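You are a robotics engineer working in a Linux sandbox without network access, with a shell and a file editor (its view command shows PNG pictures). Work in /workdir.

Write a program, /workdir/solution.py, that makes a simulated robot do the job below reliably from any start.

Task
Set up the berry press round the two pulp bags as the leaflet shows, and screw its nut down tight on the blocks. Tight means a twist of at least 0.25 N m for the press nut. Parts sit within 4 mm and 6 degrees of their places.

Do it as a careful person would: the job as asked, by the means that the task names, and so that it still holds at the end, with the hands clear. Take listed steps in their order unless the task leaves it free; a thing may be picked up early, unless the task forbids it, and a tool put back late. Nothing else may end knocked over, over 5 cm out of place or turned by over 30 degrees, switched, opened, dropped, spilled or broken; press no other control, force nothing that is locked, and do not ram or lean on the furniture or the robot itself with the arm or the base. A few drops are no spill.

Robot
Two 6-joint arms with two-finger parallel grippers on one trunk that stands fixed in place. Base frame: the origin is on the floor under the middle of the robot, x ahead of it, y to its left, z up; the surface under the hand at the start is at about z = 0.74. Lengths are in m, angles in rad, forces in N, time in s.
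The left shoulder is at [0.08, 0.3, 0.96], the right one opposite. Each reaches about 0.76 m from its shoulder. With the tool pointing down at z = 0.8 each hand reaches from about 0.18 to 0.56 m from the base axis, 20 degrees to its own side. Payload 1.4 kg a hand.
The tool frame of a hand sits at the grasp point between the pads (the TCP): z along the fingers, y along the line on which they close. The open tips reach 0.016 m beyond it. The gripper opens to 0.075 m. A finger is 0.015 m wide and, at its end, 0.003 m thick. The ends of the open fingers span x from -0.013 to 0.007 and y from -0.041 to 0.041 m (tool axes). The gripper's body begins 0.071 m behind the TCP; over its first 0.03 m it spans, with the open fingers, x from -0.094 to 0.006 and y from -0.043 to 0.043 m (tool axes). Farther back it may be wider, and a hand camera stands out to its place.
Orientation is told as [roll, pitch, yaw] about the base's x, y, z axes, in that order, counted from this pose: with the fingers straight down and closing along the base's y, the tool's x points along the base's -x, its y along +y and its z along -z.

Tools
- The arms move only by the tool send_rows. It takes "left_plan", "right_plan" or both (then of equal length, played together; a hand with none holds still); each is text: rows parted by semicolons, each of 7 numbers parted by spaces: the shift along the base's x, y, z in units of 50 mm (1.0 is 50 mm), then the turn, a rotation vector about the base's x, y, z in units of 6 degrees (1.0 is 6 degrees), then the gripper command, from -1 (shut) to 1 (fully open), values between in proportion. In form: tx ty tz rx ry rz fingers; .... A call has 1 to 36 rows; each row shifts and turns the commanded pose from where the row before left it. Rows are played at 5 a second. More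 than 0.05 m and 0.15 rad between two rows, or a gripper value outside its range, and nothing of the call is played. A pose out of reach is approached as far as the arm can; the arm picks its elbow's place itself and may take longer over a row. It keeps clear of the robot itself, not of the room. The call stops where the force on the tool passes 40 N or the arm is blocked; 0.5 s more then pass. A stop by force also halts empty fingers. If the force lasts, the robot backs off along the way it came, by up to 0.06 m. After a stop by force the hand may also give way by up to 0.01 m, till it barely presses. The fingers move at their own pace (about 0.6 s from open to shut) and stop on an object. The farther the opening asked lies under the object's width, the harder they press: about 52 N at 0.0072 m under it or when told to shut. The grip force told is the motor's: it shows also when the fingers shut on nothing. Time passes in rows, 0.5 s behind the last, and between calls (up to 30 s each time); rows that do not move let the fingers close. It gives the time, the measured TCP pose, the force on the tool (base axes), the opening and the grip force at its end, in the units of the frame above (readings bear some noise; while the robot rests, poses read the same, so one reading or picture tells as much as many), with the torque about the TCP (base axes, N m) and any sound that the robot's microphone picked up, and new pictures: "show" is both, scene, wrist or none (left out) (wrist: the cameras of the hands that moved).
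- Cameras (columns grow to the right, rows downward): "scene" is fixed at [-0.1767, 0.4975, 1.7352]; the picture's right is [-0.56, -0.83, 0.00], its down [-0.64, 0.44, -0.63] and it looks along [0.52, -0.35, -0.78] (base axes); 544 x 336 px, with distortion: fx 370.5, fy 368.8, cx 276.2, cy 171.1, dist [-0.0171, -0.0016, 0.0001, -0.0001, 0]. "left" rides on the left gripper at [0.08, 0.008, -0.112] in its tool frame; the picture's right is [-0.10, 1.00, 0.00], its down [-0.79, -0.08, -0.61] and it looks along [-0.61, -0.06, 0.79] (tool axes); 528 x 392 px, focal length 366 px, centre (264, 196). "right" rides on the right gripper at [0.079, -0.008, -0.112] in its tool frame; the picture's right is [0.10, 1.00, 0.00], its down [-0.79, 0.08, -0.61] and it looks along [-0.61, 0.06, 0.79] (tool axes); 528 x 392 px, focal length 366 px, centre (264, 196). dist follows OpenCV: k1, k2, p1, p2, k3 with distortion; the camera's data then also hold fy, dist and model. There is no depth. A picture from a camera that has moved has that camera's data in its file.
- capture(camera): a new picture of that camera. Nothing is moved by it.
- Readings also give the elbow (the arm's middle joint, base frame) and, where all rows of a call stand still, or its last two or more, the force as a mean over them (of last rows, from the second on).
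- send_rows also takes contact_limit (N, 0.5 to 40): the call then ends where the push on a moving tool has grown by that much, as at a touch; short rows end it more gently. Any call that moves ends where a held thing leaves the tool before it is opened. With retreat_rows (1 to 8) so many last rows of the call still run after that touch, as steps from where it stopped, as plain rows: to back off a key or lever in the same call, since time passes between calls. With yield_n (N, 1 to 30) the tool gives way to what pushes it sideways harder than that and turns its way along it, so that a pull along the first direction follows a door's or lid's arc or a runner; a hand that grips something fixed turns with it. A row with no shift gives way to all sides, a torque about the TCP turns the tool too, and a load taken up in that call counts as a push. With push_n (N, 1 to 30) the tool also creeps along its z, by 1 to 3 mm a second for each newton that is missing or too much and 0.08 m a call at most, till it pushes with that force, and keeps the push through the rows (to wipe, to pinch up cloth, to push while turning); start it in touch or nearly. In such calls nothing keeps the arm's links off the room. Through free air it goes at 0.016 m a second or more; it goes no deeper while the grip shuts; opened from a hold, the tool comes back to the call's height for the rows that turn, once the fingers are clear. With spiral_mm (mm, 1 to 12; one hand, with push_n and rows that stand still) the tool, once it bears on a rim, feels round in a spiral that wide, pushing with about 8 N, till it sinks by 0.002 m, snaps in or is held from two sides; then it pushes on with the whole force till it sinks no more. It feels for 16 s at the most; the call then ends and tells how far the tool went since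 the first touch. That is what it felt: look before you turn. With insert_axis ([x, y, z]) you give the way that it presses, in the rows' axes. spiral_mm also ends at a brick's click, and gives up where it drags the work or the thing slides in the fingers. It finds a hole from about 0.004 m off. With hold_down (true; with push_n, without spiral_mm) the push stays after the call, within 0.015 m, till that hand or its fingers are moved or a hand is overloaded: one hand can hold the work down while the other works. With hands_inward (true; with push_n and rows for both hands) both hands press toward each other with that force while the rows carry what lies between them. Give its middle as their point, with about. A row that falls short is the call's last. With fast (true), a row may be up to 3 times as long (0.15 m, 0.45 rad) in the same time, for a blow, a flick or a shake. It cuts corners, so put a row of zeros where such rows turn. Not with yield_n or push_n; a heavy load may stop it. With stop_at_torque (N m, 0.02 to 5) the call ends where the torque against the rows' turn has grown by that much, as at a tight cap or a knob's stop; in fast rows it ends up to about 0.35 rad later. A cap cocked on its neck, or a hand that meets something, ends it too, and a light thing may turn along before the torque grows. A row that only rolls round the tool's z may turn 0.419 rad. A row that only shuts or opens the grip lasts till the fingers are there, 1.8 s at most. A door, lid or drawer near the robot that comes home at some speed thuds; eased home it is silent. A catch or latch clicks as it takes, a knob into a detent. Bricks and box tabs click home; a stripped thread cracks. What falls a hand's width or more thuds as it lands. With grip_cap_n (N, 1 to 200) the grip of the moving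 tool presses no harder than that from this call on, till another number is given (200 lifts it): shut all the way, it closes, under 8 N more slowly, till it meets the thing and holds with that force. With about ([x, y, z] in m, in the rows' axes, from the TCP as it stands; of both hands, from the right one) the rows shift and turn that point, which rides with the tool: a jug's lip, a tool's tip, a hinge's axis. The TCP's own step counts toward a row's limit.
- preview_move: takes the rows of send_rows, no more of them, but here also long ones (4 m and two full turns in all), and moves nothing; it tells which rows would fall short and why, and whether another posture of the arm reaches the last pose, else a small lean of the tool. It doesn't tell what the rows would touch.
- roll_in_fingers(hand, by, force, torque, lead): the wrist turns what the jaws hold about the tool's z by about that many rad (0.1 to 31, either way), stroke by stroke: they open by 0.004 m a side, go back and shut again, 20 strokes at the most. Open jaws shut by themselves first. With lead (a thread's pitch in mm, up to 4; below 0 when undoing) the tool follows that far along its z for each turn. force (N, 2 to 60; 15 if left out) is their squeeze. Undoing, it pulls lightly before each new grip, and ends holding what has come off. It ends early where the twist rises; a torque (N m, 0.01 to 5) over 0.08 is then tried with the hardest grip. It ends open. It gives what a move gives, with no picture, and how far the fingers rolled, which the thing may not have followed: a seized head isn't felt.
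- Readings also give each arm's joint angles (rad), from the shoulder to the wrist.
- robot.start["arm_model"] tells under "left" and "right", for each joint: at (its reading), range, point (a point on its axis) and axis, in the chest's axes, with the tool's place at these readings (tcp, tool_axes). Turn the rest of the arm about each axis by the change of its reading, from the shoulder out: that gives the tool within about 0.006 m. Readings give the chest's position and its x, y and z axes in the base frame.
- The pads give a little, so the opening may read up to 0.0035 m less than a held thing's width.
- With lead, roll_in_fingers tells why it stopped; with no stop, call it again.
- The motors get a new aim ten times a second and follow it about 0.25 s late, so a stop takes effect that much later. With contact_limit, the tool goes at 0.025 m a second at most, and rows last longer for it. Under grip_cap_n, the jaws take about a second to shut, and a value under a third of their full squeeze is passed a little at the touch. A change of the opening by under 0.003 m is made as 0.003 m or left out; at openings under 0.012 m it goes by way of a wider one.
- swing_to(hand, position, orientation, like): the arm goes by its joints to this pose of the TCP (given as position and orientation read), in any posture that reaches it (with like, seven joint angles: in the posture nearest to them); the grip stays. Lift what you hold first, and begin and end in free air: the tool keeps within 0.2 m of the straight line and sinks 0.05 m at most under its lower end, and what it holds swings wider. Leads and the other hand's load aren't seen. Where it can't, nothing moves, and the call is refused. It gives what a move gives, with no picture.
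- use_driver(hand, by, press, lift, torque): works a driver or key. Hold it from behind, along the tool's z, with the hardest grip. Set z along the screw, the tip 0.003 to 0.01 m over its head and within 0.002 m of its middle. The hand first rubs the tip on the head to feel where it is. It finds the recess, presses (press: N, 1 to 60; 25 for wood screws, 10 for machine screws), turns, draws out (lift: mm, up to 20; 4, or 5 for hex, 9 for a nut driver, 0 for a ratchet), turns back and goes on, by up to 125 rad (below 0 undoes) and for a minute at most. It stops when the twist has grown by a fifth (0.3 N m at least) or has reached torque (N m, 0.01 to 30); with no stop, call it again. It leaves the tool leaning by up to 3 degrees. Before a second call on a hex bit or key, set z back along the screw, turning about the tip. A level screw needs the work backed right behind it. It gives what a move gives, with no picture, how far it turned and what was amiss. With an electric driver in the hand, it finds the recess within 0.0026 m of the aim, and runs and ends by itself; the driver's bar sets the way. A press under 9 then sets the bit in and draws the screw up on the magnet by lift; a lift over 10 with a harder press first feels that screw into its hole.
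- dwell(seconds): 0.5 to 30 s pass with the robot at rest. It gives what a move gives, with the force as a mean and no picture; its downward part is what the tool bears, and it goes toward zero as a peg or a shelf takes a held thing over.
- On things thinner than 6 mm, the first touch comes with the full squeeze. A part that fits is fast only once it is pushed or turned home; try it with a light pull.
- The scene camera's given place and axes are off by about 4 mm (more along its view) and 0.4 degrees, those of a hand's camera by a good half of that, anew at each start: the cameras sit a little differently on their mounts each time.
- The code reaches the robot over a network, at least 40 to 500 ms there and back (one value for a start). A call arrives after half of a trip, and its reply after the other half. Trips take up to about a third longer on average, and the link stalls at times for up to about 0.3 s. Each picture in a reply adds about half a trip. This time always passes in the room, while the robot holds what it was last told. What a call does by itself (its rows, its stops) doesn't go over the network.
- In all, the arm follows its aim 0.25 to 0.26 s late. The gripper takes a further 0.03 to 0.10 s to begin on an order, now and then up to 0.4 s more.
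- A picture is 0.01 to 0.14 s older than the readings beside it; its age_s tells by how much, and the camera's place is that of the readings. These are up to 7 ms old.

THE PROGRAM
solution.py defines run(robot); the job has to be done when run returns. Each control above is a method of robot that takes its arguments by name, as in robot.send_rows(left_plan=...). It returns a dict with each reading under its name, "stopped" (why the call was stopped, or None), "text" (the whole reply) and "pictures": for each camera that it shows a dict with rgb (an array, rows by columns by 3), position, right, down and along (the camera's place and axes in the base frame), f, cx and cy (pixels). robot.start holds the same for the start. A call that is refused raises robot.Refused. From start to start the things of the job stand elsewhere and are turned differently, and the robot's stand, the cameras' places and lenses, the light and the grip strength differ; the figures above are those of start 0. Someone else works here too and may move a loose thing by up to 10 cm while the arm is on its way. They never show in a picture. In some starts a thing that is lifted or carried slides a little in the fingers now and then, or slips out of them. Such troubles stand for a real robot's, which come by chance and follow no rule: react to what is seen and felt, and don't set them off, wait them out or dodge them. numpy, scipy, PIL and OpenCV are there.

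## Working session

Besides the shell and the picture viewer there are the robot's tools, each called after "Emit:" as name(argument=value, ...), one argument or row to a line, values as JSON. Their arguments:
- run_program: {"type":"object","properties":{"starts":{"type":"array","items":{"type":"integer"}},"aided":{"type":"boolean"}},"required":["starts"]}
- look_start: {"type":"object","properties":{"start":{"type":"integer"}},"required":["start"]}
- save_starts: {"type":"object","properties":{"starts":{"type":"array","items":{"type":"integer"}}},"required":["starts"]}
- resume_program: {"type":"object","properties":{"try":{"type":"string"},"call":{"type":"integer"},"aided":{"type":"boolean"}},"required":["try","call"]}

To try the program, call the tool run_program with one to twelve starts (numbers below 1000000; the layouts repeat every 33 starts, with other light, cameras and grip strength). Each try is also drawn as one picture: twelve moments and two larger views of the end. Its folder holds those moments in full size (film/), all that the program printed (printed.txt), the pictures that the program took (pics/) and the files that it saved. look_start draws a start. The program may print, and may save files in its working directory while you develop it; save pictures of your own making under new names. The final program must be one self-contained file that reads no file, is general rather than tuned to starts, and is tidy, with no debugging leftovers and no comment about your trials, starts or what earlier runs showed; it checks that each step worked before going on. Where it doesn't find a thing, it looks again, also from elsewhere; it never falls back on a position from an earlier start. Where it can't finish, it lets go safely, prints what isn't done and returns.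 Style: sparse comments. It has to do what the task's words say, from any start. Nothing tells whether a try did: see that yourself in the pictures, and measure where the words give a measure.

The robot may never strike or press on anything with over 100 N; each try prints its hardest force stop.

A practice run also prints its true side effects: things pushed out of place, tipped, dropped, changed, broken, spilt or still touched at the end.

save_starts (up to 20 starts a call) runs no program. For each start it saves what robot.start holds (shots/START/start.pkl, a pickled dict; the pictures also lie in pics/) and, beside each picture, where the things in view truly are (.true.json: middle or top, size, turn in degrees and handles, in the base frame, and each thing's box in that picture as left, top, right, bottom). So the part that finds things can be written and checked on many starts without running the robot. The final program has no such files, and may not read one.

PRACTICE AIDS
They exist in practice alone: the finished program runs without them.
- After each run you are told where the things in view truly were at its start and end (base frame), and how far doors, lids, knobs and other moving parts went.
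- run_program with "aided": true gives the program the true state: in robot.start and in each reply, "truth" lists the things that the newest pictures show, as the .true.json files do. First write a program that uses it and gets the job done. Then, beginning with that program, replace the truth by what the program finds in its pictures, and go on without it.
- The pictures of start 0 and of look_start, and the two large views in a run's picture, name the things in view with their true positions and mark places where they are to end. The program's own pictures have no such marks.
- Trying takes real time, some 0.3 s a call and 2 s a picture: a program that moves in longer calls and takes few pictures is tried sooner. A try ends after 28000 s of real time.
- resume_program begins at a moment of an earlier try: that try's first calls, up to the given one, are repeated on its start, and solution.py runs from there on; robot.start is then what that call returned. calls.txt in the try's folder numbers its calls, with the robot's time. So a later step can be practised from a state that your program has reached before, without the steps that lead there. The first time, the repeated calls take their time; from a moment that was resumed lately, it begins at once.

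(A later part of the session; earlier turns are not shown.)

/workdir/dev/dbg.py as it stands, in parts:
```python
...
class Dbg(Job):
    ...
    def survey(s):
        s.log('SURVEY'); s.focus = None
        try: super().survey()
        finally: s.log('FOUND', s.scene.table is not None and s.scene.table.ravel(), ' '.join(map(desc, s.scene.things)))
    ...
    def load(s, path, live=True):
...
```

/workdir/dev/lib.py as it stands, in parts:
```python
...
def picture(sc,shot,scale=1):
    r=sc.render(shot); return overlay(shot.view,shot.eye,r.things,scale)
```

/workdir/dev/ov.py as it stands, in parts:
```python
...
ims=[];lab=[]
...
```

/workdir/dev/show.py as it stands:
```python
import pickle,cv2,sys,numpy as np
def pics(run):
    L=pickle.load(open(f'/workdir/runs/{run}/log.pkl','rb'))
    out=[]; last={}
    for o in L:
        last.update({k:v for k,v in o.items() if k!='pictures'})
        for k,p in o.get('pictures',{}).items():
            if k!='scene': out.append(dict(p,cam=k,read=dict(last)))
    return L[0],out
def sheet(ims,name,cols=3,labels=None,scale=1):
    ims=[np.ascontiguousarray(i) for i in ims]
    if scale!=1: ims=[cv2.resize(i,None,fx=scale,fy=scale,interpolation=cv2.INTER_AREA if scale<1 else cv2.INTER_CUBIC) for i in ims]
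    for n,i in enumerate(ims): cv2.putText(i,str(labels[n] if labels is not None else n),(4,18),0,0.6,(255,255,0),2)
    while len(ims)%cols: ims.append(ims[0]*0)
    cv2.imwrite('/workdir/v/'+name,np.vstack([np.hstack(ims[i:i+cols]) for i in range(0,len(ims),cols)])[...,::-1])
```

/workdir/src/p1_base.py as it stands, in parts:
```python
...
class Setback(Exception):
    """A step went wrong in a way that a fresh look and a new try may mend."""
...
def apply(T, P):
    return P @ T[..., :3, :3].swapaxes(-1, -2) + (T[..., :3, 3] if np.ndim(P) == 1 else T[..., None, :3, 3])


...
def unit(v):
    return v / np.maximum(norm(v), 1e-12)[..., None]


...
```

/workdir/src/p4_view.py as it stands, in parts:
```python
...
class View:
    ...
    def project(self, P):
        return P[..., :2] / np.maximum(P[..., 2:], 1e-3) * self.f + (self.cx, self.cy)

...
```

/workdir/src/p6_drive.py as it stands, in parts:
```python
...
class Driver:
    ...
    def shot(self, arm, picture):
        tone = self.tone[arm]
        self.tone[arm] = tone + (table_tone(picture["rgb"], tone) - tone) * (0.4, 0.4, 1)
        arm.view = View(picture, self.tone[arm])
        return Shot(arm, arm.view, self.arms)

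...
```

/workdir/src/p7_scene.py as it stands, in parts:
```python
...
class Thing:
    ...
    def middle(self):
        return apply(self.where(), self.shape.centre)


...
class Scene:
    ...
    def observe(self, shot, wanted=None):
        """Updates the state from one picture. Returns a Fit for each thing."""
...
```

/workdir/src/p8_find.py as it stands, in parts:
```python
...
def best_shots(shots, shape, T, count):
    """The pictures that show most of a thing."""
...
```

```bash
cd /workdir; cat src/p92_job.py; cat dev/dbg.py dev/lib.py
```

```text
# ---------------------------------------------------------------- the job

# postures of the left arm, high over the table, from which the two cameras between them see all of it
TOUR = np.array([[0.2, -0.08, 1.71, 1.36, 1.75, 0.61], [-0.17, 0.09, 1.49, 1.37, 0.98, 1.44],
                 [-0.14, -0.21, 1.59, 1.32, 1.48, 1.72], [-0.46, 0.39, 0.99, 1.32, 1.54, 1.77],
                 [-0.42, 0.23, 1.27, 1.36, 1.72, 0.57], [-0.47, -0.11, 1.82, 1.31, 1.31, -1.43]])
PARTS = dict(leaflet=1, bag=2, half=2, holder=1, board=2, block=2, nut=1, staple=2)
GRIP_FORCE = dict(bag=30, half=45, staple=25, board=30, block=30, nut=40)
FRESH_GRIP = spread((2, 1, 2), (2, 3, 2))
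SLIDE = spread((2, 0.3, 2), (0.5, 3, 0.5))
LET_GO = spread(2, (2, 2, 3))
JOSTLED = spread((0.7, 0.7, 0.1), (0.1, 0.1, 0.7))
TIGHTENING_FORCE = 14.5


class Job:
    def __init__(self, robot):
        self.driver = Driver(robot)
        self.arms = self.driver.arms
        self.scene = Scene(self.arms)
        self.planner = Planner(self.scene)
        self.hints = {kind: [] for kind in PARTS}
        self.cranking, self.tight = None, False

    def other(self, arm):
        return self.arms[arm is self.arms[0]]

    # ------------------------------------------------------------ moving

    def follow(self, arm, corners, pace, look=False, **options):
        reply = self.driver.play({arm: self.driver.paced(arm, corners, pace)}, 3, look=look, **options)
        if arm.load and arm.opening < 0.003:
            self.lose(arm.load, f"slipped from the {arm.side} hand")
        if reply["halted"]:
            raise Setback(f"the {arm.side} arm was stopped")
        return reply["shots"]

    def travel(self, arm, goal, look=False):
        corners = self.planner.route(arm, goal)
        if corners is None and self.park(self.other(arm)):
            corners = self.planner.route(arm, goal)
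        if corners is None:
            raise Setback(f"the {arm.side} arm has no clear way")
        return self.follow(arm, corners, 0.03, look)

    def park(self, arm):
        if np.abs(arm.q - arm.own(TOUR[0])).max() < 0.1:
            return False
        self.travel(arm, arm.own(TOUR[0]))
        return True

    def slide(self, arm, T, pace=0.01, look=False, **options):
        """Moves the hand in a straight line to its true pose T."""
        q = arm.reach(between(arm.hand(), T, 5))[1:]
        if arm.slack(q).min() < -0.06:
            raise Setback(f"the {arm.side} arm can't reach")
        return self.follow(arm, q, pace, look, **options)

    def rise(self, arm, height=LIFT[2], look=False):
        return self.follow(arm, [arm.raised(arm.q, h, 0) for h in np.linspace(0, height, 5)[1:]], 0.01, look)

    def settle(self, arm, T, within=0.0015):
        for _ in range(3):
            error = gap(arm.hand(), T)
            if norm(error[:3]) + 0.04 * norm(error[3:]) < within:
                break
            self.slide(arm, T, 0.005)

    # ------------------------------------------------------------ looking

    def see(self, shots):
        """Takes pictures into the estimate, and returns each thing's best fit."""
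        fits = [self.scene.observe(shot) for shot in shots]
        return {t: max((f[t] for f in fits), key=lambda fit: (fit.good, fit.count)) for t in self.scene.things}

    def mind(self, arm, shots):
        """Follows the load, which may have slid in the fingers."""
        for doubt in (1, 16):
            self.scene.loosen(arm.load, doubt * SLIDE)
            fit = self.see(shots)[arm.load]
            if fit.good or fit.count < 15:
                return
        raise Setback(f"the {arm.load.kind} has shifted in the {arm.side} hand")

    def lose(self, thing, why):
        self.forget(thing)
        raise Setback(f"the {thing.kind} {why}")

    def forget(self, thing):
        self.hints[thing.kind] = [thing.where()]
        if thing.holder:
            thing.holder.load = None
        self.scene.things.remove(thing)
        if thing.kind == "holder":
            self.scene.things = [t for t in self.scene.things if t.kind != "staple" or norm(t.middle() - thing.middle()) > 0.05]

    def watch(self, arm, thing, others=()):
        q = self.planner.watching(arm, thing, others)
        arm.asked = 0
        return [] if q is None else self.travel(arm, q, True)

    def tour(self, jitter):
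        shots = []
        for arm in self.arms:
            arm.asked = 0
            if self.scene.table is not None:
                self.park(arm)
        for q in TOUR + jitter * self.planner.rng.uniform(-1, 1, TOUR.shape) * (0.1, 0, 0, 0.1, 0.25, 0.25):
            paths = {arm: self.driver.paced(arm, [arm.own(q)], 0.035) for arm in self.arms}
            shots += self.driver.play(paths, 3, look=True)["shots"]
        return shots

    def missing(self):
        return [kind for kind, count in PARTS.items() for _ in range(count - len(self.scene.of(kind)))]

    def survey(self):
        """Looks the table over, drops the things that are no longer where they were, and finds all that is missing."""
        scene, shots = self.scene, []
        for attempt in range(3):
            fresh, first = self.tour(attempt > 0), scene.table is None
            shots = fresh + shots[:12]
            if first:
                find_press(scene, shots)
                if not scene.things:
                    continue
            else:
                for thing in scene.things[1:]:
                    scene.loosen(thing, JOSTLED)
                fits = [scene.observe(shot) for shot in fresh]
                for thing in scene.things[1:]:
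                    if thing in scene.things and sum(int(f[thing].bad) - int(f[thing].good) for f in fits) > 0:
                        self.forget(thing)
            hull = Hull(scene, shots)
            scene.table = hull.table() if first else scene.table
            for thing in scene.things:
                hull.clear(thing.shape, thing.T)
            found = [self.find(shots, hull, kind) for kind in self.missing()]
            if first:
                recalibrate(scene, shots)
            elif any(found):
                self.see(shots)
            if not self.missing() or attempt and self.missing() == ["leaflet"]:
                return
        raise Setback("not found: " + ", ".join(self.missing() if scene.things else ["press"]))

    def find(self, shots, hull, kind):
        scene, hints = self.scene, list(self.hints[kind])
        if kind == "staple":
            hints += [holder.T @ pose(p=(x * MM, 0, 4 * MM)) for holder in scene.of("holder") for x in SEATS]
        if kind in PLACES and self.hints[kind]:
            hints += [place_of(scene, kind, side) for side in free_sides(scene, kind)]
        loaded = kind == "holder" and not scene.of("staple")
        thing = find_part(scene, shots, hull, "loaded_holder" if loaded else kind, hints)
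        if thing:
            thing.kind, thing.shape = kind, SHAPES[kind]
        return thing

    # ------------------------------------------------------------ handling

    def approach(self, arm, thing, target):
        """Brings the hand over a tool pose that goes with a thing, and makes sure that the thing is still there."""
        self.park(self.other(arm))
        self.scene.loosen(thing, spread((3, 3, 0), (0, 0, 2)))
        if not self.see(self.travel(arm, arm.reach(shifted(target(), LIFT)), True))[thing].good:
            self.lose(thing, "is not where it was")
        self.settle(arm, shifted(target(), LIFT), 0.003)

    def pick(self, arm, thing, grip):
        grips = GRIPS[thing.kind]
        target, width = lambda: thing.T @ grips.T[grip], grips.width[grip]
        openings = np.minimum(width + np.array(PICK_GAPS), WIDEST)
        room = self.planner.clearance(arm, arm.reach(np.array([target()] * 2)), openings, [thing])
        arm.asked = openings[int(room[0] < 0.003)]
        self.approach(arm, thing, target)
        if self.see(self.slide(arm, target(), look=True))[thing].bad:
            self.lose(thing, "is not where it was")
        self.settle(arm, target(), 0.002)
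        self.driver.jaws(arm, 0, 6, grip_cap_n=GRIP_FORCE[thing.kind])
        if abs(arm.opening - width) > 0.008:
            self.driver.jaws(arm, openings[-1], 4)
            self.lose(thing, "was not gripped")
        arm.load = thing
        self.scene.put(thing, inv(grips.T[grip]), FRESH_GRIP, arm)
        self.mind(arm, self.rise(arm, look=True))

    def put(self, arm, site):
        thing, helper = arm.load, self.other(arm)
        target = lambda shift=0: shifted(site.where(), shift) @ inv(thing.T)
        self.mind(arm, self.travel(arm, arm.reach(target(site.entry[0])), True))
        watched = self.watch(helper, thing, arm.bodies(arm.reach(target()), arm.opening))
        both = lambda shots: shots + [self.driver.capture(helper) for _ in watched]
        if watched:
            self.see(watched)
        q = arm.reach(target())[None]
        if arm.slack(q)[0] < -0.03 or self.planner.clearance(arm, q, arm.opening, [thing])[0] < 0.001:
            raise Setback(f"the {thing.kind} can't be put down with this grip")
        for _ in range(3):
            self.mind(arm, both(self.slide(arm, target(site.entry[-1]), look=True)))
            self.settle(arm, target(site.entry[-1]))
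            self.mind(arm, both(self.slide(arm, target(), 0.005, True, free=False)))
            error = gap(site.where(), thing.where())
            if error[2] < 0.004 and norm(error[3:]) < 6 * DEG:
                break
        else:
            raise Setback(f"the {thing.kind} doesn't go down")
        if norm(error[:2]) > 0.0015:
            self.settle(arm, target(), 0.002)
        self.let_go(arm)
        for neighbour in self.scene.things:
            if neighbour.side:
                self.scene.loosen(neighbour, JOSTLED)
        if self.see(both(self.rise(arm, look=True)))[thing].bad:
            self.lose(thing, "is not where it was put")

    def let_go(self, arm):
        thing, arm.load = arm.load, None
        self.scene.put(thing, thing.where(), LET_GO)
        self.follow(arm, [arm.q], 0.01, free=False)
        self.driver.jaws(arm, arm.opening + RELEASE_GAP + 0.001, 3)

    def shove(self, thing):
        """Turns a thing that can't be gripped as it lies."""
        plan = self.planner.shove(thing)
        if plan:
            (arm, tools, T), before = plan, inv(thing.T)
            arm.asked = 0
            self.approach(arm, thing, lambda: thing.T @ before @ tools[0])
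            tools, T = thing.T @ before @ tools, thing.T @ before @ T
            self.slide(arm, tools[0])
            self.follow(arm, arm.reach(tools[1:]), 0.005, free=False)
            self.scene.put(thing, T, spread((8, 8, 0.3), (0.3, 0.3, 10)))
            if not self.see(self.rise(arm, 0.06, True))[thing].good:
                self.lose(thing, "was pushed out of sight")
        return bool(plan)

    def review(self, kind):
        """Notes which parts of a kind sit in their places; a near miss passes once it has been tried again."""
        for thing in self.scene.of(kind):
            side = min((1, -1)[:PARTS[kind]], key=lambda side: misfit(self.scene, thing, side))
            limit = 1.0 if thing.side else 0.65 + 0.15 * thing.tries
            thing.side = side if misfit(self.scene, thing, side) < limit else None

    def install(self, kind):
        """Makes one move toward filling the places of a kind of part."""
        scene, sides = self.scene, free_sides(self.scene, kind)
        if kind == "staple" and 1 in sides:
            for thing in scene.of(kind):
                thing.side = None
        things = [t for t in scene.of(kind) if not t.side]
        astray = [(t, side) for t in things for side in sides if t.tries and misfit(scene, t, side) < 4]
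        if astray:
            things, sides = [astray[0][0]], [astray[0][1]]
        sites = [s for side in sides[:2 if kind in HALF_ROUND else 1] for s in sites_of(scene, kind, side)]
        move = self.planner.choose(things, sites, stands_of(scene, kind))
        if move:
            arm, thing, grip, site = move
            self.pick(arm, thing, grip)
            self.put(arm, site)
            thing.tries += site.side is not None
        elif astray and misfit(scene, *astray[0]) < 1:
            things[0].side = sides[0]
        elif not any(self.shove(thing) for thing in things):
            raise Setback(f"no way to move a {kind} was found")
        self.review(kind)

    # ------------------------------------------------------------ the nut

    def play(self, nut):
        """How far the nut still is above the blocks."""
        return nut.T[2, 3] - max(block.T[2, 3] for block in self.scene.of("block")) - BLOCK_HEIGHT * MM

    def stroke(self, nut, hard):
        """Pushes a handle round with the shut fingertips. Returns whether the nut held against the push."""
        plan = self.planner.stroke(nut, hard, self.cranking)
        if plan is None:
            raise Setback("the nut's handles can't be reached")
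        arm, R, start, touch, end = plan
        self.cranking, centre, radius = arm, nut.T[:3, 3], CRANK[0]
        tool = lambda a, ahead=0: pose(R, apply(flat(*centre, a), CRANK - ahead * Y) - R @ TIP)
        tip = lambda near: near + wrap(azimuth(apply(arm.hand(), TIP) - centre) - near)
        self.park(self.other(arm))
        arm.asked = 0
        self.travel(arm, arm.reach(shifted(tool(start), CRANK_LIFT)))
        free = max(end, touch - max(self.play(nut) - 1.2 * MM, 0) / PITCH * 2 * math.pi)
        self.slide(arm, tool(start))
        self.follow(arm, arm.reach(tool(np.linspace(start, free, 16))), 0.008, free=False)
        now, ahead, held = tip(free), 0.009, False
        while free > end and not held and (now > end or ahead > 0.009) and now > end - 30 * DEG:
            reply = self.driver.play({arm: arm.reach(tool(now, ahead))[None]}, 3, free=False)
            before, now = now, tip(now)
            force = np.dot(reply.get(arm.side + "_mean force", reply[arm.side + "_contact_force"]), turn(UP, now) @ Y)
            stalled = (before - now) * radius < 0.005
            held = reply["halted"] or stalled and (not hard or ahead > 0.055 or ahead > 0.03 and force > TIGHTENING_FORCE)
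            ahead = ahead + 0.004 if stalled else max(ahead - 0.004, 0.009)
        turned = max(touch - now, 0)
        nut.T = shifted(nut.T @ flat(0, 0, 0, -turned), -turned / (2 * math.pi) * PITCH * UP)
        self.scene.loosen(nut, spread((0.2, 0.2, 0.5), (0.2, 0.2, 8)))
        self.slide(arm, tool(now + 10 * DEG), free=False)
        if not self.see(self.rise(arm, CRANK_LIFT[2], True))[nut].good:
            self.lose(nut, "is not seen on the spindle")
        return held

    def screw_down(self):
        nut = self.scene.of("nut")[0]
        if self.stroke(nut, False) and self.stroke(nut, True):
            if self.play(nut) > 0.002:
                raise Setback("the nut sticks before it reaches the blocks")
            self.tight = True

    # ------------------------------------------------------------ the whole

    def recover(self):
        """Puts down what is held, lifts the hands clear and takes a fresh look."""
        for arm in self.arms:
            if arm.load:
                self.rise(arm)
                site = (self.planner.landing(arm, stands_of(self.scene, arm.load.kind))
                        or self.planner.landing(arm, self.planner.spots(arm.load)))
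                if site is None:
                    raise Setback(f"there is nowhere to put the {arm.load.kind} down")
                self.put(arm, site)
            if self.scene.things and arm.hand()[2, 3] < TABLE + 0.12:
                self.rise(arm, TABLE + 0.13 - arm.hand()[2, 3])
        self.survey()

    def work(self):
        setbacks, unsure = 0, True
        for _ in range(90):
            try:
                if unsure:
                    self.recover()
                    for kind in PLACES:
                        self.review(kind)
                unsure, kinds = False, [kind for kind in PLACES if free_sides(self.scene, kind)]
                if kinds:
                    self.install(kinds[0])
                elif not self.tight:
                    self.screw_down()
                else:
                    return
            except Setback as setback:
                print(f"Setback: {setback}.")
                setbacks, unsure = setbacks + 1, True
                if setbacks > 12:
                    return

    def withdraw(self):
        for arm in self.arms:
            try:
                if arm.load:
                    drop = apply(arm.load.where(), arm.load.shape.verts)[:, 2].min() - TABLE
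                    self.driver.play({arm: self.driver.paced(arm, [arm.raised(arm.q, -drop, 0)], 0.005)}, free=False, contact_limit=12)
                    self.let_go(arm)
                    self.rise(arm)
                if self.scene.things:
                    self.park(arm)
            except Setback as setback:
                print(f"Setback: {setback}.")

    def report(self):
        undone = [f"a {kind} is not in its place" for kind in PLACES for _ in free_sides(self.scene, kind)]
        undone += ["the nut is not tight"] * (not self.tight)
        print("Not done: " + "; ".join(undone) + "." if undone else "The press is set up and its nut is tight.")


def run(robot):
    job = Job(robot)
    job.work()
    job.withdraw()
    job.report()
exec(open('/workdir/dev/lib.py').read())
import traceback, os
class Tap:
    def __init__(s, r): s.r = r; s.start = r.start; s.Refused = r.Refused; s.n = 0; s.truth = {}; s.last = r.start; s.rec = []
    def __getattr__(s, k):
        def f(**kw):
            o = getattr(s.r, k)(**kw); s.n += 1
            if 'left_position' in o: s.last = o
            s.truth = o.get('truth') or s.truth
            return o
        return f
def tilt(G): return round(math.acos(np.clip(-G[2,2],-1,1))/DEG)
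def f6(g): return '[%.1f %.1f %.1f|%.1f %.1f %.1f]' % (*(g[:3]*1e3), *(g[3:]/DEG))
def desc(t): T = t.where(); return '%s(%d,%d,%d y%d l%d)' % (t.kind, *np.round(t.middle() * 1e3), yaw_of(T) / DEG, lean_of(T) / DEG)
_trial = trial; LOG = [print]
def trial(scene, shots, kind, T, cov=STANDING):
    r = _trial(scene, shots, kind, T, cov); LOG[0]('    trial', kind, np.round(apply(r[1], SHAPES[kind].centre) * 1e3), 'y%d l%d %.2f' % (yaw_of(r[1]) / DEG, lean_of(r[1]) / DEG, r[0])); return r
class Dbg(Job):
    def __init__(s, robot):
        s.tap = Tap(robot); super().__init__(s.tap); s.t0 = time.time(); s.logf = open('log.txt', 'w'); os.makedirs('ov', exist_ok=True); os.makedirs('st', exist_ok=True)
        s.mot = []; send = s.driver.send; LOG[0] = s.log
        def logged(commands, look=False, **o):
            pre = {a: (a.q.copy(), a.command.copy(), a.bias.copy()) for a in commands}; r = send(commands, look, **o)
            for a, c in commands.items(): s.mot.append(dict(n=s.tap.n, side=a.side, pre=pre[a], cmd=c, q=a.q.copy(), load=a.load and a.load.kind, com=a.load and apply(a.load.T, a.load.shape.centre), F=r.get(a.side + '_mean force', r[a.side + '_contact_force']), M=r[a.side + '_wrist_torque']))
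            extra = [l for l in r['text'].split('\n') if 'sound' in l or 'microphone' in l or 'stopped' in l or 'reach' in l or 'left the' in l or 'heard' in l]
            if extra: s.log('  TEXT', extra)
            return r
        s.driver.send = logged
    def log(s, *a): print('c%d %ds' % (s.tap.n, time.time()-s.t0), *a, file=s.logf, flush=True)
    def see(s, shots):
        before = {t: t.T for t in s.scene.things}
        fits = super().see(shots)
        for sh in shots[:2]:
            cv2.imwrite('ov/%03d_%s.jpg' % (s.tap.n, sh.arm.side), picture(s.scene, sh, 1)[..., ::-1], [1, 92]); cv2.imwrite('ov/%03d_%s_raw.jpg' % (s.tap.n, sh.arm.side), sh.view.rgb[..., ::-1], [1, 97])
        t = getattr(s, 'focus', None)
        if t in fits: s.log('  see', ''.join(sh.arm.side[0] for sh in shots), t.kind, 'n%d e%.2f c%.2f' % (fits[t].count, fits[t].edges, fits[t].colour), f6(gap(before[t], t.T)),
              ' '.join('BAD:%s' % x.kind for x, f in fits.items() if f.bad))
        return fits
    def follow(s, arm, corners, pace, look=False, **o):
        r = super().follow(arm, corners, pace, look, **o)
        s.log('  move', arm.side[0], len(corners), f6(gap(arm.hand(np.array(corners[-1])), arm.hand())), 'F', np.round(s.tap.last[arm.side + '_contact_force']), 'op %.1f' % (arm.opening*1e3))
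        return r
    def tour(s, jitter):
        shots = super().tour(jitter)
        pickle.dump([(sh.arm.side, {a.side: v for a, v in sh.stance.items()}, dict(rgb=sh.view.rgb, f=sh.view.f, cx=sh.view.cx, cy=sh.view.cy)) for sh in shots], open('st/tour%03d.pkl' % s.tap.n, 'wb')); s.save()
        return shots
    def survey(s):
        s.log('SURVEY'); s.focus = None
        try: super().survey()
        finally: s.log('FOUND', s.scene.table is not None and s.scene.table.ravel(), ' '.join(map(desc, s.scene.things)))
    def recover(s):
        s.log('RECOVER', getattr(s, 'why', '')); super().recover()
    def guard(s, f, *a):
        s.save()
        try: return f(*a)
        except Setback as e: s.why = str(e); raise
    def install(s, kind): return s.guard(super().install, kind)
    def screw_down(s): return s.guard(super().screw_down)
    def forget(s, thing): s.log('FORGET', desc(thing)); super().forget(thing)
    def pick(s, arm, thing, grip):
        s.focus = thing; G = GRIPS[thing.kind].T[grip]
        s.log('PICK', desc(thing), arm.side, 'grip', np.round(G[:3, 3]*1e3), 'tilt', tilt(G), 'width %.1f' % (GRIPS[thing.kind].width[grip]*1e3))
        return super().pick(arm, thing, grip)
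    def put(s, arm, site):
        thing = s.focus = arm.load; s.log('PUT', thing.kind, site.side, site.where()[:3, 3], 'cost', site.cost)
        super().put(arm, site)
        s.log('RESULT', thing.kind, f6(gap(place_of(s.scene, thing.kind, site.side or 1)[:, :] @ inv(site.where()) @ site.where() if False else site.where(), thing.T)), 'misfit %.2f' % misfit(s.scene, thing, site.side or -1))
    def shove(s, thing):
        s.focus = thing; s.log('SHOVE', desc(thing)); r = super().shove(thing); s.log('SHOVED', r, desc(thing)); return r
    def stroke(s, nut, hard):
        s.focus = nut; k = len(s.mot); r = super().stroke(nut, hard)
        s.log('STROKE', s.cranking.side[0], 'hard' * hard, r, 'play %.2f' % (s.play(nut) * 1e3), desc(nut), 'F', [int(norm(np.array(m['F']))) for m in s.mot[k:] if len(m['cmd']) == 4]); return r
    def let_go(s, arm):
        s.log('  let go'); return super().let_go(arm)
    def save(s):
        pickle.dump(s.mot, open('mot.pkl', 'wb')); d = s.driver
        pickle.dump(dict(call=s.tap.n, arms=[{k: v for k, v in a.__dict__.items() if k not in ('load','view')} for a in s.arms], P=s.scene.P, table=s.scene.table, tone=[d.tone[a] for a in s.arms], hints=s.hints,
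                         things=[(t.kind, t.T, t.slot, t.side, t.tries) for t in s.scene.things]), open('st/%03d.pkl' % s.tap.n, 'wb'))
    def load(s, path, live=True):
        o = pickle.load(open(path, 'rb'))
        for a, v, t in zip(s.arms, o['arms'], o['tone']): a.__dict__.update(v); s.driver.tone[a] = t
        s.tap.n = o['call']
        for a in s.arms:
            if live: s.driver.capture(a)
        s.scene.P, s.scene.table, s.hints = o['P'], o['table'], o.get('hints', s.hints); s.scene.things = []
        for k, T, slot, side, *tries in o['things']:
            t = Thing(k, T, slot); t.side = side; t.tries = (tries or [0])[0]; s.scene.things.append(t)
        s.scene.posture = {a: a.q for a in s.arms}
        if live:
            rec = s.recover
            def once(): s.recover = rec
            s.recover = once
def go(robot, start=None, state=None):
    if state: robot.start = pickle.load(open('/workdir/shots/%d/start.pkl' % start, 'rb')) if isinstance(start, int) else pickle.load(open(start, 'rb'))
    pickle.dump({k: v for k, v in robot.start.items()}, open('start.pkl', 'wb'))
    j = Dbg(robot)
    try:
        if state: j.load(state)
        j.work(); j.withdraw(); j.report()
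        print('misfits', ' '.join('%s %.2f' % (t.kind[:3], misfit(j.scene, t, t.side)) for t in j.scene.things if t.side), '| real %ds' % (time.time() - j.t0))
    except Exception as e:
        j.log(traceback.format_exc()); print('CRASH', traceback.format_exc()[-500:])
    j.save()
    return j
import glob, pickle, json, sys, time
sys.path.insert(0,'/workdir/dev')
for _f in sorted(glob.glob('/workdir/src/p[0-9]*.py')): exec(compile(open(_f).read(),_f,'exec'))
from show import pics, sheet
np.set_printoptions(linewidth=200,precision=3,suppress=True)
def overlay(view, eye, things, scale=2, gamma=0.8, solid=False):
    r = Render(view, eye, things)
    im = cv2.resize((255 * (view.rgb / 255.) ** gamma).astype(np.uint8), None, fx=scale, fy=scale, interpolation=cv2.INTER_CUBIC)
    if solid:
        m=cv2.resize(r.solid[r.face].astype(np.float32),im.shape[1::-1],interpolation=cv2.INTER_NEAREST)
        im[cv2.morphologyEx(m,cv2.MORPH_GRADIENT,np.ones((2,2)))>0]=(255,255,0)
    for k, (s, T) in enumerate(things):
        e = r.edges(k, 4.0)
        if e is None: continue
        for u, v in view.project(apply(inv(eye) @ T, e['points'])):
            cv2.circle(im, (int((u + .5) * scale * 8 - 4), int((v + .5) * scale * 8 - 4)), 7, (0, 255, 0), -1, cv2.LINE_AA, 3)
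    return im
KIND={'pulp bag':'bag','basket half':'half','half-round board':'board','press block':'block','press nut':'nut','staple holder':'holder','brass staple':'staple','leaflet':'leaflet'}
class Fake:
    def __init__(s,start): s.start=start
def replay(run):
    L=pickle.load(open(f'/workdir/runs/{run}/log.pkl','rb')); d=Driver(Fake(L[0])); shots=[]; truth={}
    for o in L:
        for t in o.get('truth',[]): truth[t['name'],tuple(np.round(t['centre'],2))]=t
    sc=Scene(d.arms)
    for o in L[1:]:
        if 'left_position' in o:
            for a in d.arms: a.update(o)
        for a in d.arms:
            if a.side in o.get('pictures',{}): shots.append(d.shot(a,o['pictures'][a.side]))
    return d,sc,shots,[t for t in truth.values() if t['name'] in KIND]
def compare(sc,truth):
    out=[]
    for t in truth:
        k=KIND[t['name']]; c=np.array(t['centre']); S=[x for x in sc.things if x.kind.endswith(k)]
        if not S: out.append(k+' MISSING'); continue
        x=min(S,key=lambda x:norm(x.middle()[:2]-c[:2])); per=360 if k in('bag','half','board','leaflet') else 180
        out.append('%s %s %.1f'%(k,((x.middle()-c)[:2]*1e3).round(1),(yaw_of(x.where())/DEG-t['yaw']+per/2)%per-per/2))
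    return ' | '.join(out)
def picture(sc,shot,scale=1):
    r=sc.render(shot); return overlay(shot.view,shot.eye,r.things,scale)
```

```bash
cd /workdir; cat > dev/t8.py <<'E'
exec(open('/workdir/dev/lib.py').read())
eye,f,cx,cy,T=pickle.load(open('runs/022_start31/leaf0.pkl','rb'))
im=cv2.imread('runs/022_start31/leaf0.png')
a=np.array([0,-96,3.])*MM; b=np.array([0,55,265.])*MM; u=unit(b-a)
s=3.0
xs=np.arange(-210,210,1/s)*MM; ys=np.arange(302,0,-1/s)*MM
P=a+xs[None,:,None]*X+ys[:,None,None]*u
C=apply(inv(eye)@T,P.reshape(-1,3)).reshape(P.shape)
pix=(C[...,:2]/C[...,2:]*f+(cx,cy)).astype(np.float32)
cv2.imwrite('v/a.png',cv2.remap(im,pix,None,cv2.INTER_CUBIC))
E
python3 dev/t8.py; cut -c1-220 runs/022_start31/log.txt | head -90
```

```text
c0 0s SURVEY
c6 28s     trial leaflet [878. 116. 872.] y-96 l0 0.25
c6 28s     trial leaflet [900. 100. 872.] y-80 l0 0.11
c6 28s     trial leaflet [900. 250. 872.] y50 l0 0.13
c6 28s     trial leaflet [915. 145. 872.] y50 l0 0.14
c6 28s     trial leaflet [830.  90. 872.] y-120 l0 0.13
c6 28s     trial leaflet [947. -64. 873.] y-87 l0 0.17
c6 29s     trial leaflet [885. -65. 872.] y-59 l0 0.13
c6 29s     trial leaflet [813. 121. 873.] y-82 l0 0.63
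c6 29s     trial bag [576. 145. 771.] y-127 l0 0.72
c6 29s     trial bag [ 644. -264.  771.] y37 l0 0.78
c6 30s     trial half [551. 324. 788.] y60 l0 0.64
c6 30s     trial half [ 507. -348.  788.] y-174 l0 0.64
c6 30s     trial half [563. 314. 788.] y38 l0 0.50
c6 30s     trial half [ 509. -333.  788.] y163 l0 0.48
c6 31s     trial half [536. 330. 788.] y83 l0 0.53
c6 31s     trial half [ 515. -322.  788.] y148 l0 0.32
c6 31s     trial half [570. 300. 788.] y16 l0 0.42
c6 31s     trial half [ 511. -363.  788.] y-152 l0 0.47
c6 32s     trial half [ 310. -350.  777.] y70 l89 0.04
c6 32s     trial half [ 480. -450.  777.] y-30 l89 0.03
c6 32s     trial half [ 305. -355.  777.] y-109 l89 0.03
c6 32s     trial half [ 470. -440.  777.] y-50 l89 0.02
c6 32s     trial half [ 465. -445.  777.] y130 l89 0.02
c6 32s     trial half [ 465. -445.  777.] y150 l89 0.02
c6 33s     trial half [330. 330. 777.] y80 l89 0.02
c6 33s     trial half [ 320. -320.  777.] y70 l89 0.02
c6 33s     trial half [ 435. -565.  777.] y-30 l89 0.07
c6 33s     trial half [ 445. -565.  777.] y170 l89 0.05
c6 34s     trial half [ 517. -356.  776.] y150 l93 0.21
c6 34s     trial half [ 430. -530.  777.] y-80 l89 0.02
c6 34s     trial half [ 515. -355.  777.] y-160 l89 0.18
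c6 34s     trial half [ 450. -570.  777.] y-10 l89 0.05
c6 34s     trial half [ 370. -400.  777.] y20 l89 0.02
c6 34s     trial half [ 425. -555.  777.] y-50 l89 0.04
c6 35s     trial half [ 507. -348.  788.] y-174 l0 0.64
c6 35s     trial half [ 509. -333.  788.] y163 l0 0.48
c6 35s     trial half [ 515. -322.  788.] y148 l0 0.32
c6 35s     trial half [ 511. -363.  788.] y-152 l0 0.47
c6 36s     trial half [ 521. -375.  788.] y-130 l0 0.35
c6 36s     trial half [300. 140. 788.] y-130 l0 0.03
c6 36s     trial half [295. 285. 788.] y-100 l0 0.02
c6 36s     trial half [300. 270. 788.] y-80 l0 0.03
c6 37s     trial half [ 310. -350.  777.] y70 l89 0.04
c6 37s     trial half [ 480. -450.  777.] y-30 l89 0.03
c6 37s     trial half [ 305. -355.  777.] y-109 l89 0.03
c6 37s     trial half [ 470. -440.  777.] y-50 l89 0.02
c6 37s     trial half [ 465. -445.  777.] y130 l89 0.02
c6 37s     trial half [ 465. -445.  777.] y150 l89 0.02
c6 38s     trial half [330. 330. 777.] y80 l89 0.02
c6 38s     trial half [ 320. -320.  777.] y70 l89 0.02
c6 39s     trial half [ 435. -565.  777.] y-30 l89 0.07
c6 39s     trial half [ 445. -565.  777.] y170 l89 0.05
c6 39s     trial half [ 517. -356.  776.] y150 l93 0.21
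c6 39s     trial half [ 430. -530.  777.] y-80 l89 0.02
c6 39s     trial half [ 515. -355.  777.] y-160 l89 0.18
c6 39s     trial half [ 450. -570.  777.] y-10 l89 0.05
c6 39s     trial half [ 370. -400.  777.] y20 l89 0.02
c6 39s     trial half [ 425. -555.  777.] y-50 l89 0.04
c6 40s     trial loaded_holder [ 381. -207.  764.] y-78 l0 0.74
c6 41s     trial board [374. 100. 758.] y107 l0 0.76
c6 41s     trial board [389. 310. 758.] y-17 l0 0.72
c6 42s     trial block [ 361. -378.  753.] y-108 l0 0.82
c6 43s     trial block [ 452. -525.  753.] y148 l0 0.73
c6 43s     trial nut [372. -21. 758.] y-23 l0 0.44
c6 43s     trial nut [371. -21. 758.] y-114 l0 0.36
c6 43s     trial nut [371. -21. 758.] y-60 l0 0.39
c6 44s     trial nut [371. -21. 758.] y37 l0 0.27
c6 44s     trial nut [372. -22. 758.] y-91 l0 0.38
c6 44s     trial nut [372. -22. 758.] y-158 l0 0.26
c6 44s     trial nut [371. -21. 758.] y-23 l0 0.44
c6 44s     trial nut [371. -24. 758.] y168 l0 0.31
c6 45s     trial staple [ 375. -175.  766.] y-77 l0 0.42
c6 45s     trial staple [ 388. -240.  766.] y-77 l0 0.64
c6 45s     trial staple [ 375. -175.  766.] y-77 l0 0.42
c7 73s   move l 1 [-0.5 0.1 -0.2|-0.1 0.3 -0.1] F [ 1. -1. -1.] op 0.0
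c8 79s   move r 1 [-0.9 -0.3 -0.4|0.1 0.0 0.0] F [ 1.  1. -1.] op 0.0
c14 106s     trial nut [371. -20. 758.] y-23 l0 0.46
c14 107s     trial nut [371. -22. 758.] y-69 l0 0.28
c14 107s     trial nut [371. -21. 758.] y-23 l0 0.44
c14 107s     trial nut [371. -22. 758.] y-116 l0 0.28
c14 107s     trial nut [371. -21. 758.] y-90 l0 0.37
c14 108s     trial nut [371. -22. 758.] y41 l0 0.27
c14 108s     trial nut [375. -25. 758.] y-160 l0 0.11
c14 108s     trial nut [369. -28. 758.] y167 l0 0.15
c14 108s     trial staple [ 374. -173.  766.] y-78 l0 0.61
c14 111s FOUND [ 0.275 -0.675  0.985  0.53 ] press(534,-70,836 y0 l0) leaflet(812,118,873 y-82 l0) bag(576,145,771 y-127 l0) bag(644,-263,771 y37 l0) half(553,324,788 y60 l0) half(507,-347,788 y-174 l0) holder(381,-205,7
c15 124s   move l 1 [-1.3 0.3 -0.5|-0.0 0.1 0.1] F [-2. -2. -2.] op 0.0
c16 129s   move r 3 [0.1 0.2 -0.0|-0.1 0.1 -0.1] F [-13.  -4.   1.] op 0.0
c17 134s   move r 1 [-1.0 -0.3 -1.2|0.0 0.1 0.1] F [2. 0. 1.] op 0.0
```

View /workdir/v/a.png

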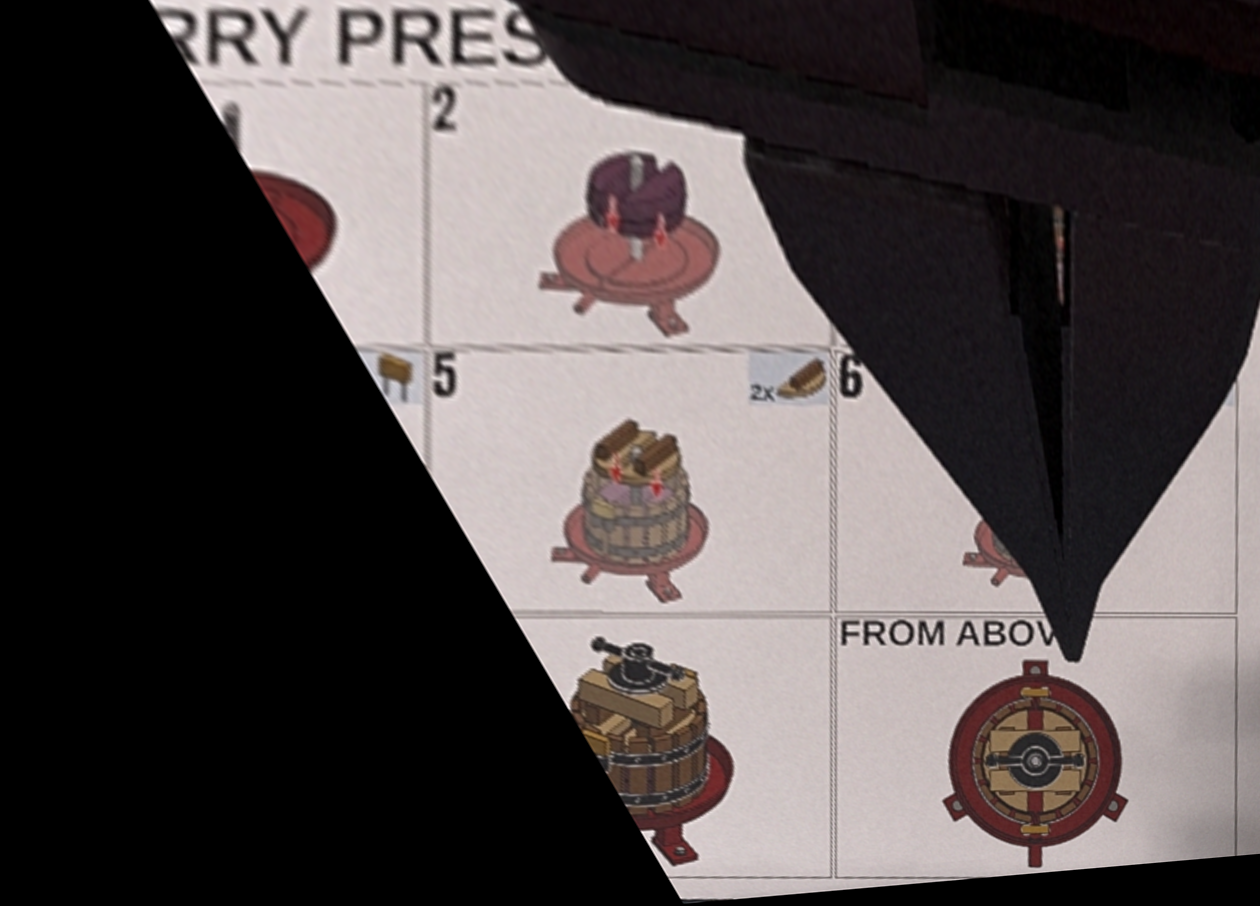

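```bash
cd /workdir; cat >> dev/t8.py <<'E'
s=14.0
x0,y0=1035/3-210,302-760/3
xs=(x0+np.arange(-38,38,1/s))*MM; ys=(y0+np.arange(38,-38,-1/s))*MM
P=a+xs[None,:,None]*X+ys[:,None,None]*u
C=apply(inv(eye)@T,P.reshape(-1,3)).reshape(P.shape)
pix=(C[...,:2]/C[...,2:]*f+(cx,cy)).astype(np.float32)
o=cv2.remap(im,pix,None,cv2.INTER_LANCZOS4)
o=np.clip(o*1.25,0,255).astype(np.uint8)
k=86/3*s/105.1; c=np.array([38*s+2,38*s+2])
for r in (105.1,34.1,63.1): cv2.circle(o,tuple(np.round(c).astype(int)),int(r*k),(0,255,0),1)
for sg in (-1,1):
    for d in (11.2,36.8):
        y=int(c[1]+sg*d*k); cv2.line(o,(int(c[0]-80*k),y),(int(c[0]-50*k),y),(0,255,0),1); cv2.line(o,(int(c[0]+80*k),y),(int(c[0]+50*k),y),(0,255,0),1)
    x=int(c[0]+sg*54.8*k); cv2.line(o,(x,int(c[1]-60*k)),(x,int(c[1]-34*k)),(0,255,0),1)
    y=int(c[1]+sg*83.2*k); cv2.line(o,(int(c[0]-30*k),y),(int(c[0]-15*k),y),(0,255,0),1)
cv2.imwrite('v/a.png',o)
E
python3 dev/t8.py
```

```text
(no output)
```

View /workdir/v/a.png

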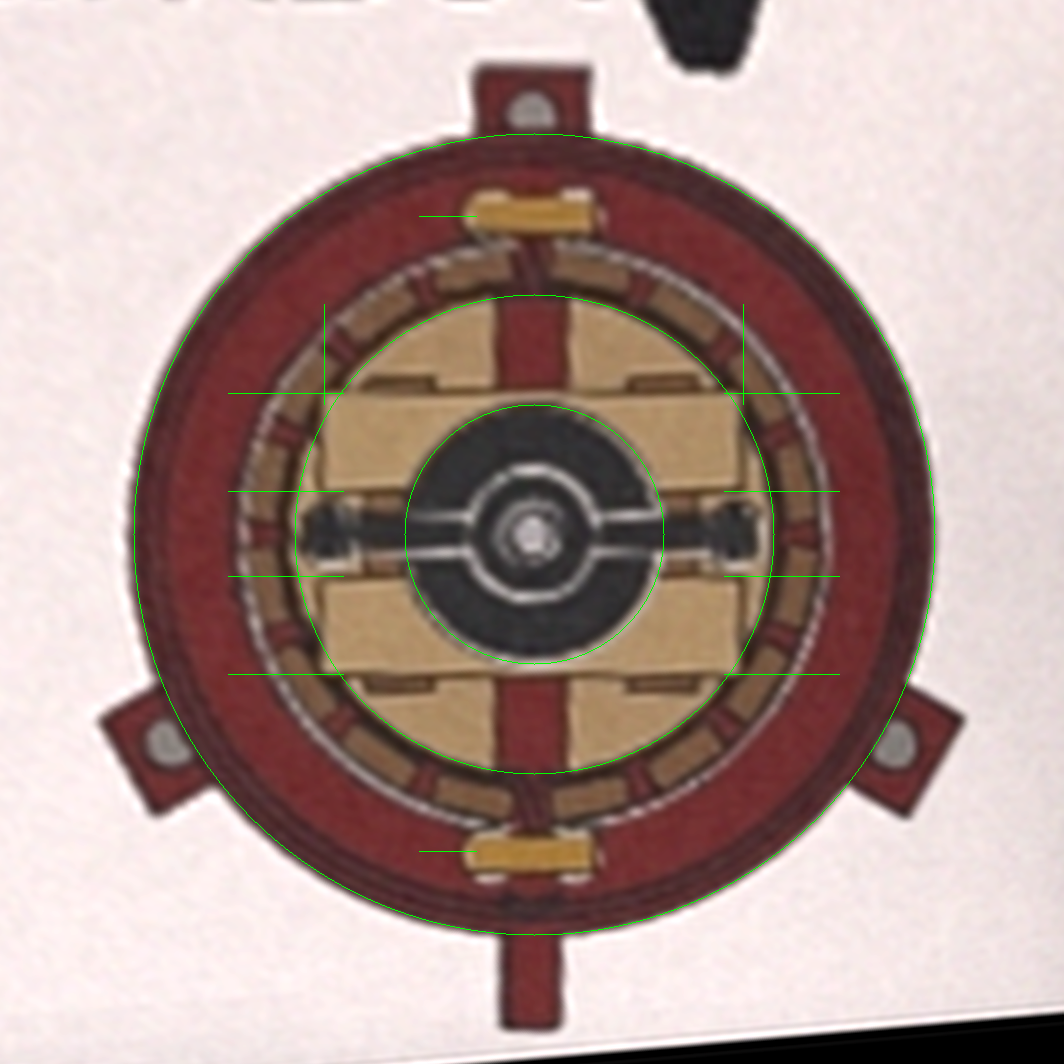

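```bash
cd /workdir; ls runs/022_start31 runs/022_start31/st; for r in runs/0*; do ls $r/st 2>/dev/null | grep -c tour | sed "s|^|$r |"; done | grep -v ' 0'; cat dev/show.py dev/ov.py; cat > dev/t9.py <<'E'
exec(open('/workdir/dev/dbg.py').read())
def tours(run):
    start=pickle.load(open(run+'/start.pkl','rb'))
    class R: pass
    r=R(); r.start=start; r.Refused=Exception
    j=Job(r); T=[pickle.load(open(f,'rb')) for f in sorted(glob.glob(run+'/st/tour*.pkl'))]
    def tour(jitter):
        if not T: raise Setback('no more tours')
        shots=[]
        for side,stance,pic in T.pop(0):
            for a in j.arms: a.q,a.opening=stance[a.side]
            shots.append(j.driver.shot(j.arms[side=='right'],pic))
        j.shots=getattr(j,'shots',[])+shots
        return shots
    j.tour=tour
    return j
if __name__=='__main__':
    LOG[0]=lambda *a:None
    j=tours(sys.argv[1]); j.survey()
    t=j.scene.of(sys.argv[2])[0]; ims=[]
    for sh in best_shots(j.shots[:12],t.shape,t.T,4):
        f=j.scene.observe(sh)[t]; print(f.count,f.edges,f.colour)
        u,v=sh.view.project(apply(inv(sh.eye),t.middle()))
        for im in (picture(j.scene,sh,3),cv2.resize((sh.view.chance[...,[DARK,WOOD,BLUE]]*255).astype(np.uint8),None,fx=3,fy=3)):
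            ims.append(cv2.getRectSubPix(im,(330,330),(u*3,v*3)))
    cv2.imwrite('v/a.png',np.vstack([np.hstack(ims[::2]),np.hstack(ims[1::2])])[...,::-1])
E
python3 dev/t9.py runs/022_start31 nut
```

```text
runs/022_start31:
calls.txt
film
film.png
leaf0.pkl
leaf0.png
leaf1.pkl
leaf1.png
leaf2.pkl
leaf2.png
log.txt
mot.pkl
ov
pics
printed.txt
solution.py
st

runs/022_start31/st:
006.pkl
014.pkl
tour006.pkl
tour014.pkl
runs/022_start31 2
import pickle,cv2,sys,numpy as np
def pics(run):
    L=pickle.load(open(f'/workdir/runs/{run}/log.pkl','rb'))
    out=[]; last={}
    for o in L:
        last.update({k:v for k,v in o.items() if k!='pictures'})
        for k,p in o.get('pictures',{}).items():
            if k!='scene': out.append(dict(p,cam=k,read=dict(last)))
    return L[0],out
def sheet(ims,name,cols=3,labels=None,scale=1):
    ims=[np.ascontiguousarray(i) for i in ims]
    if scale!=1: ims=[cv2.resize(i,None,fx=scale,fy=scale,interpolation=cv2.INTER_AREA if scale<1 else cv2.INTER_CUBIC) for i in ims]
    for n,i in enumerate(ims): cv2.putText(i,str(labels[n] if labels is not None else n),(4,18),0,0.6,(255,255,0),2)
    while len(ims)%cols: ims.append(ims[0]*0)
    cv2.imwrite('/workdir/v/'+name,np.vstack([np.hstack(ims[i:i+cols]) for i in range(0,len(ims),cols)])[...,::-1])
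import sys,cv2,glob
sys.path.insert(0,'/workdir/dev')
from show import sheet
# ov.py run cols scale crop(x0,y0,x1,y1|all) names...
run=glob.glob('/workdir/runs/'+sys.argv[1]+'*')[0]; cols=int(sys.argv[2]); sc=float(sys.argv[3]); crop=None if sys.argv[4]=='all' else list(map(int,sys.argv[4].split(',')))
ims=[];lab=[]
for n in sys.argv[5:]:
    raw=n.endswith('!'); n=n.rstrip('!'); k=int(n[:-1]); side='left' if n[-1]=='l' else 'right'
    f=f'{run}/ov/{k:03d}_{side}_raw.jpg' if raw else f'{run}/ov/{k:03d}_{side}.jpg'
    im=cv2.imread(f)
    if im is None: print('no',f); continue
    im=im[...,::-1]
    if raw: im=(255*(im/255.)**0.75).astype('uint8')
    if crop: im=im[crop[1]:crop[3],crop[0]:crop[2]]
    ims.append(im); lab.append(n)
sheet(ims,'a.png',cols,lab,sc)Traceback (most recent call last):
  File "/workdir/dev/t9.py", line 19, in <module>
    j=tours(sys.argv[1]); j.survey()
  File "/workdir/dev/t9.py", line 3, in tours
    start=pickle.load(open(run+'/start.pkl','rb'))
                      ~~~~^^^^^^^^^^^^^^^^^^^^^^^
FileNotFoundError: [Errno 2] No such file or directory: 'runs/022_start31/start.pkl'
```

View /workdir/v/a.png

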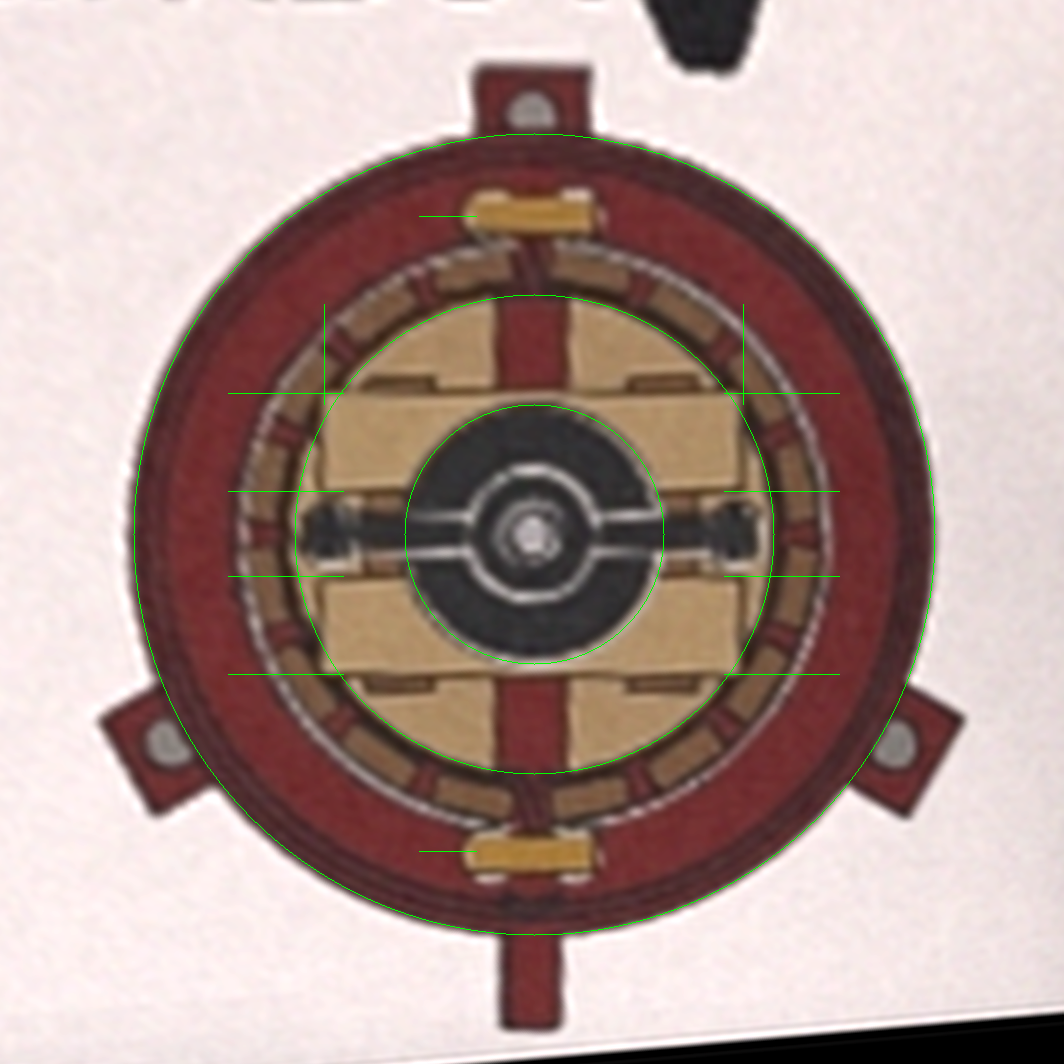

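```bash
cd /workdir; cp shots/31/start.pkl runs/022_start31/; python3 dev/t9.py runs/022_start31 nut; ls runs; ls runs/*/log.pkl
```

```text
130 0.4313650382787796 0.4192113
133 0.689047872506404 0.78031385
110 0.28464477478534206 0.30389336
120 0.6871402568633127 0.60692537
003_start0
004_start0
005_start0
006_start0
007_start4
008_start0
008_start7
009_start0
010_start2
010_start32
011_start11
011_start12
011_start20
011_start26
011_start3
011_start7
012_start3
013_start3
013_start31
014_start3
015_start3
016_start3
017_start3
018_start3
018_start31
019_start3
020_start3
021_start3
022_start31
runs/003_start0/log.pkl
runs/004_start0/log.pkl
runs/005_start0/log.pkl
runs/006_start0/log.pkl
runs/007_start4/log.pkl
runs/009_start0/log.pkl
runs/010_start2/log.pkl
runs/010_start32/log.pkl
runs/011_start11/log.pkl
runs/011_start12/log.pkl
runs/011_start20/log.pkl
runs/011_start26/log.pkl
runs/011_start7/log.pkl
```

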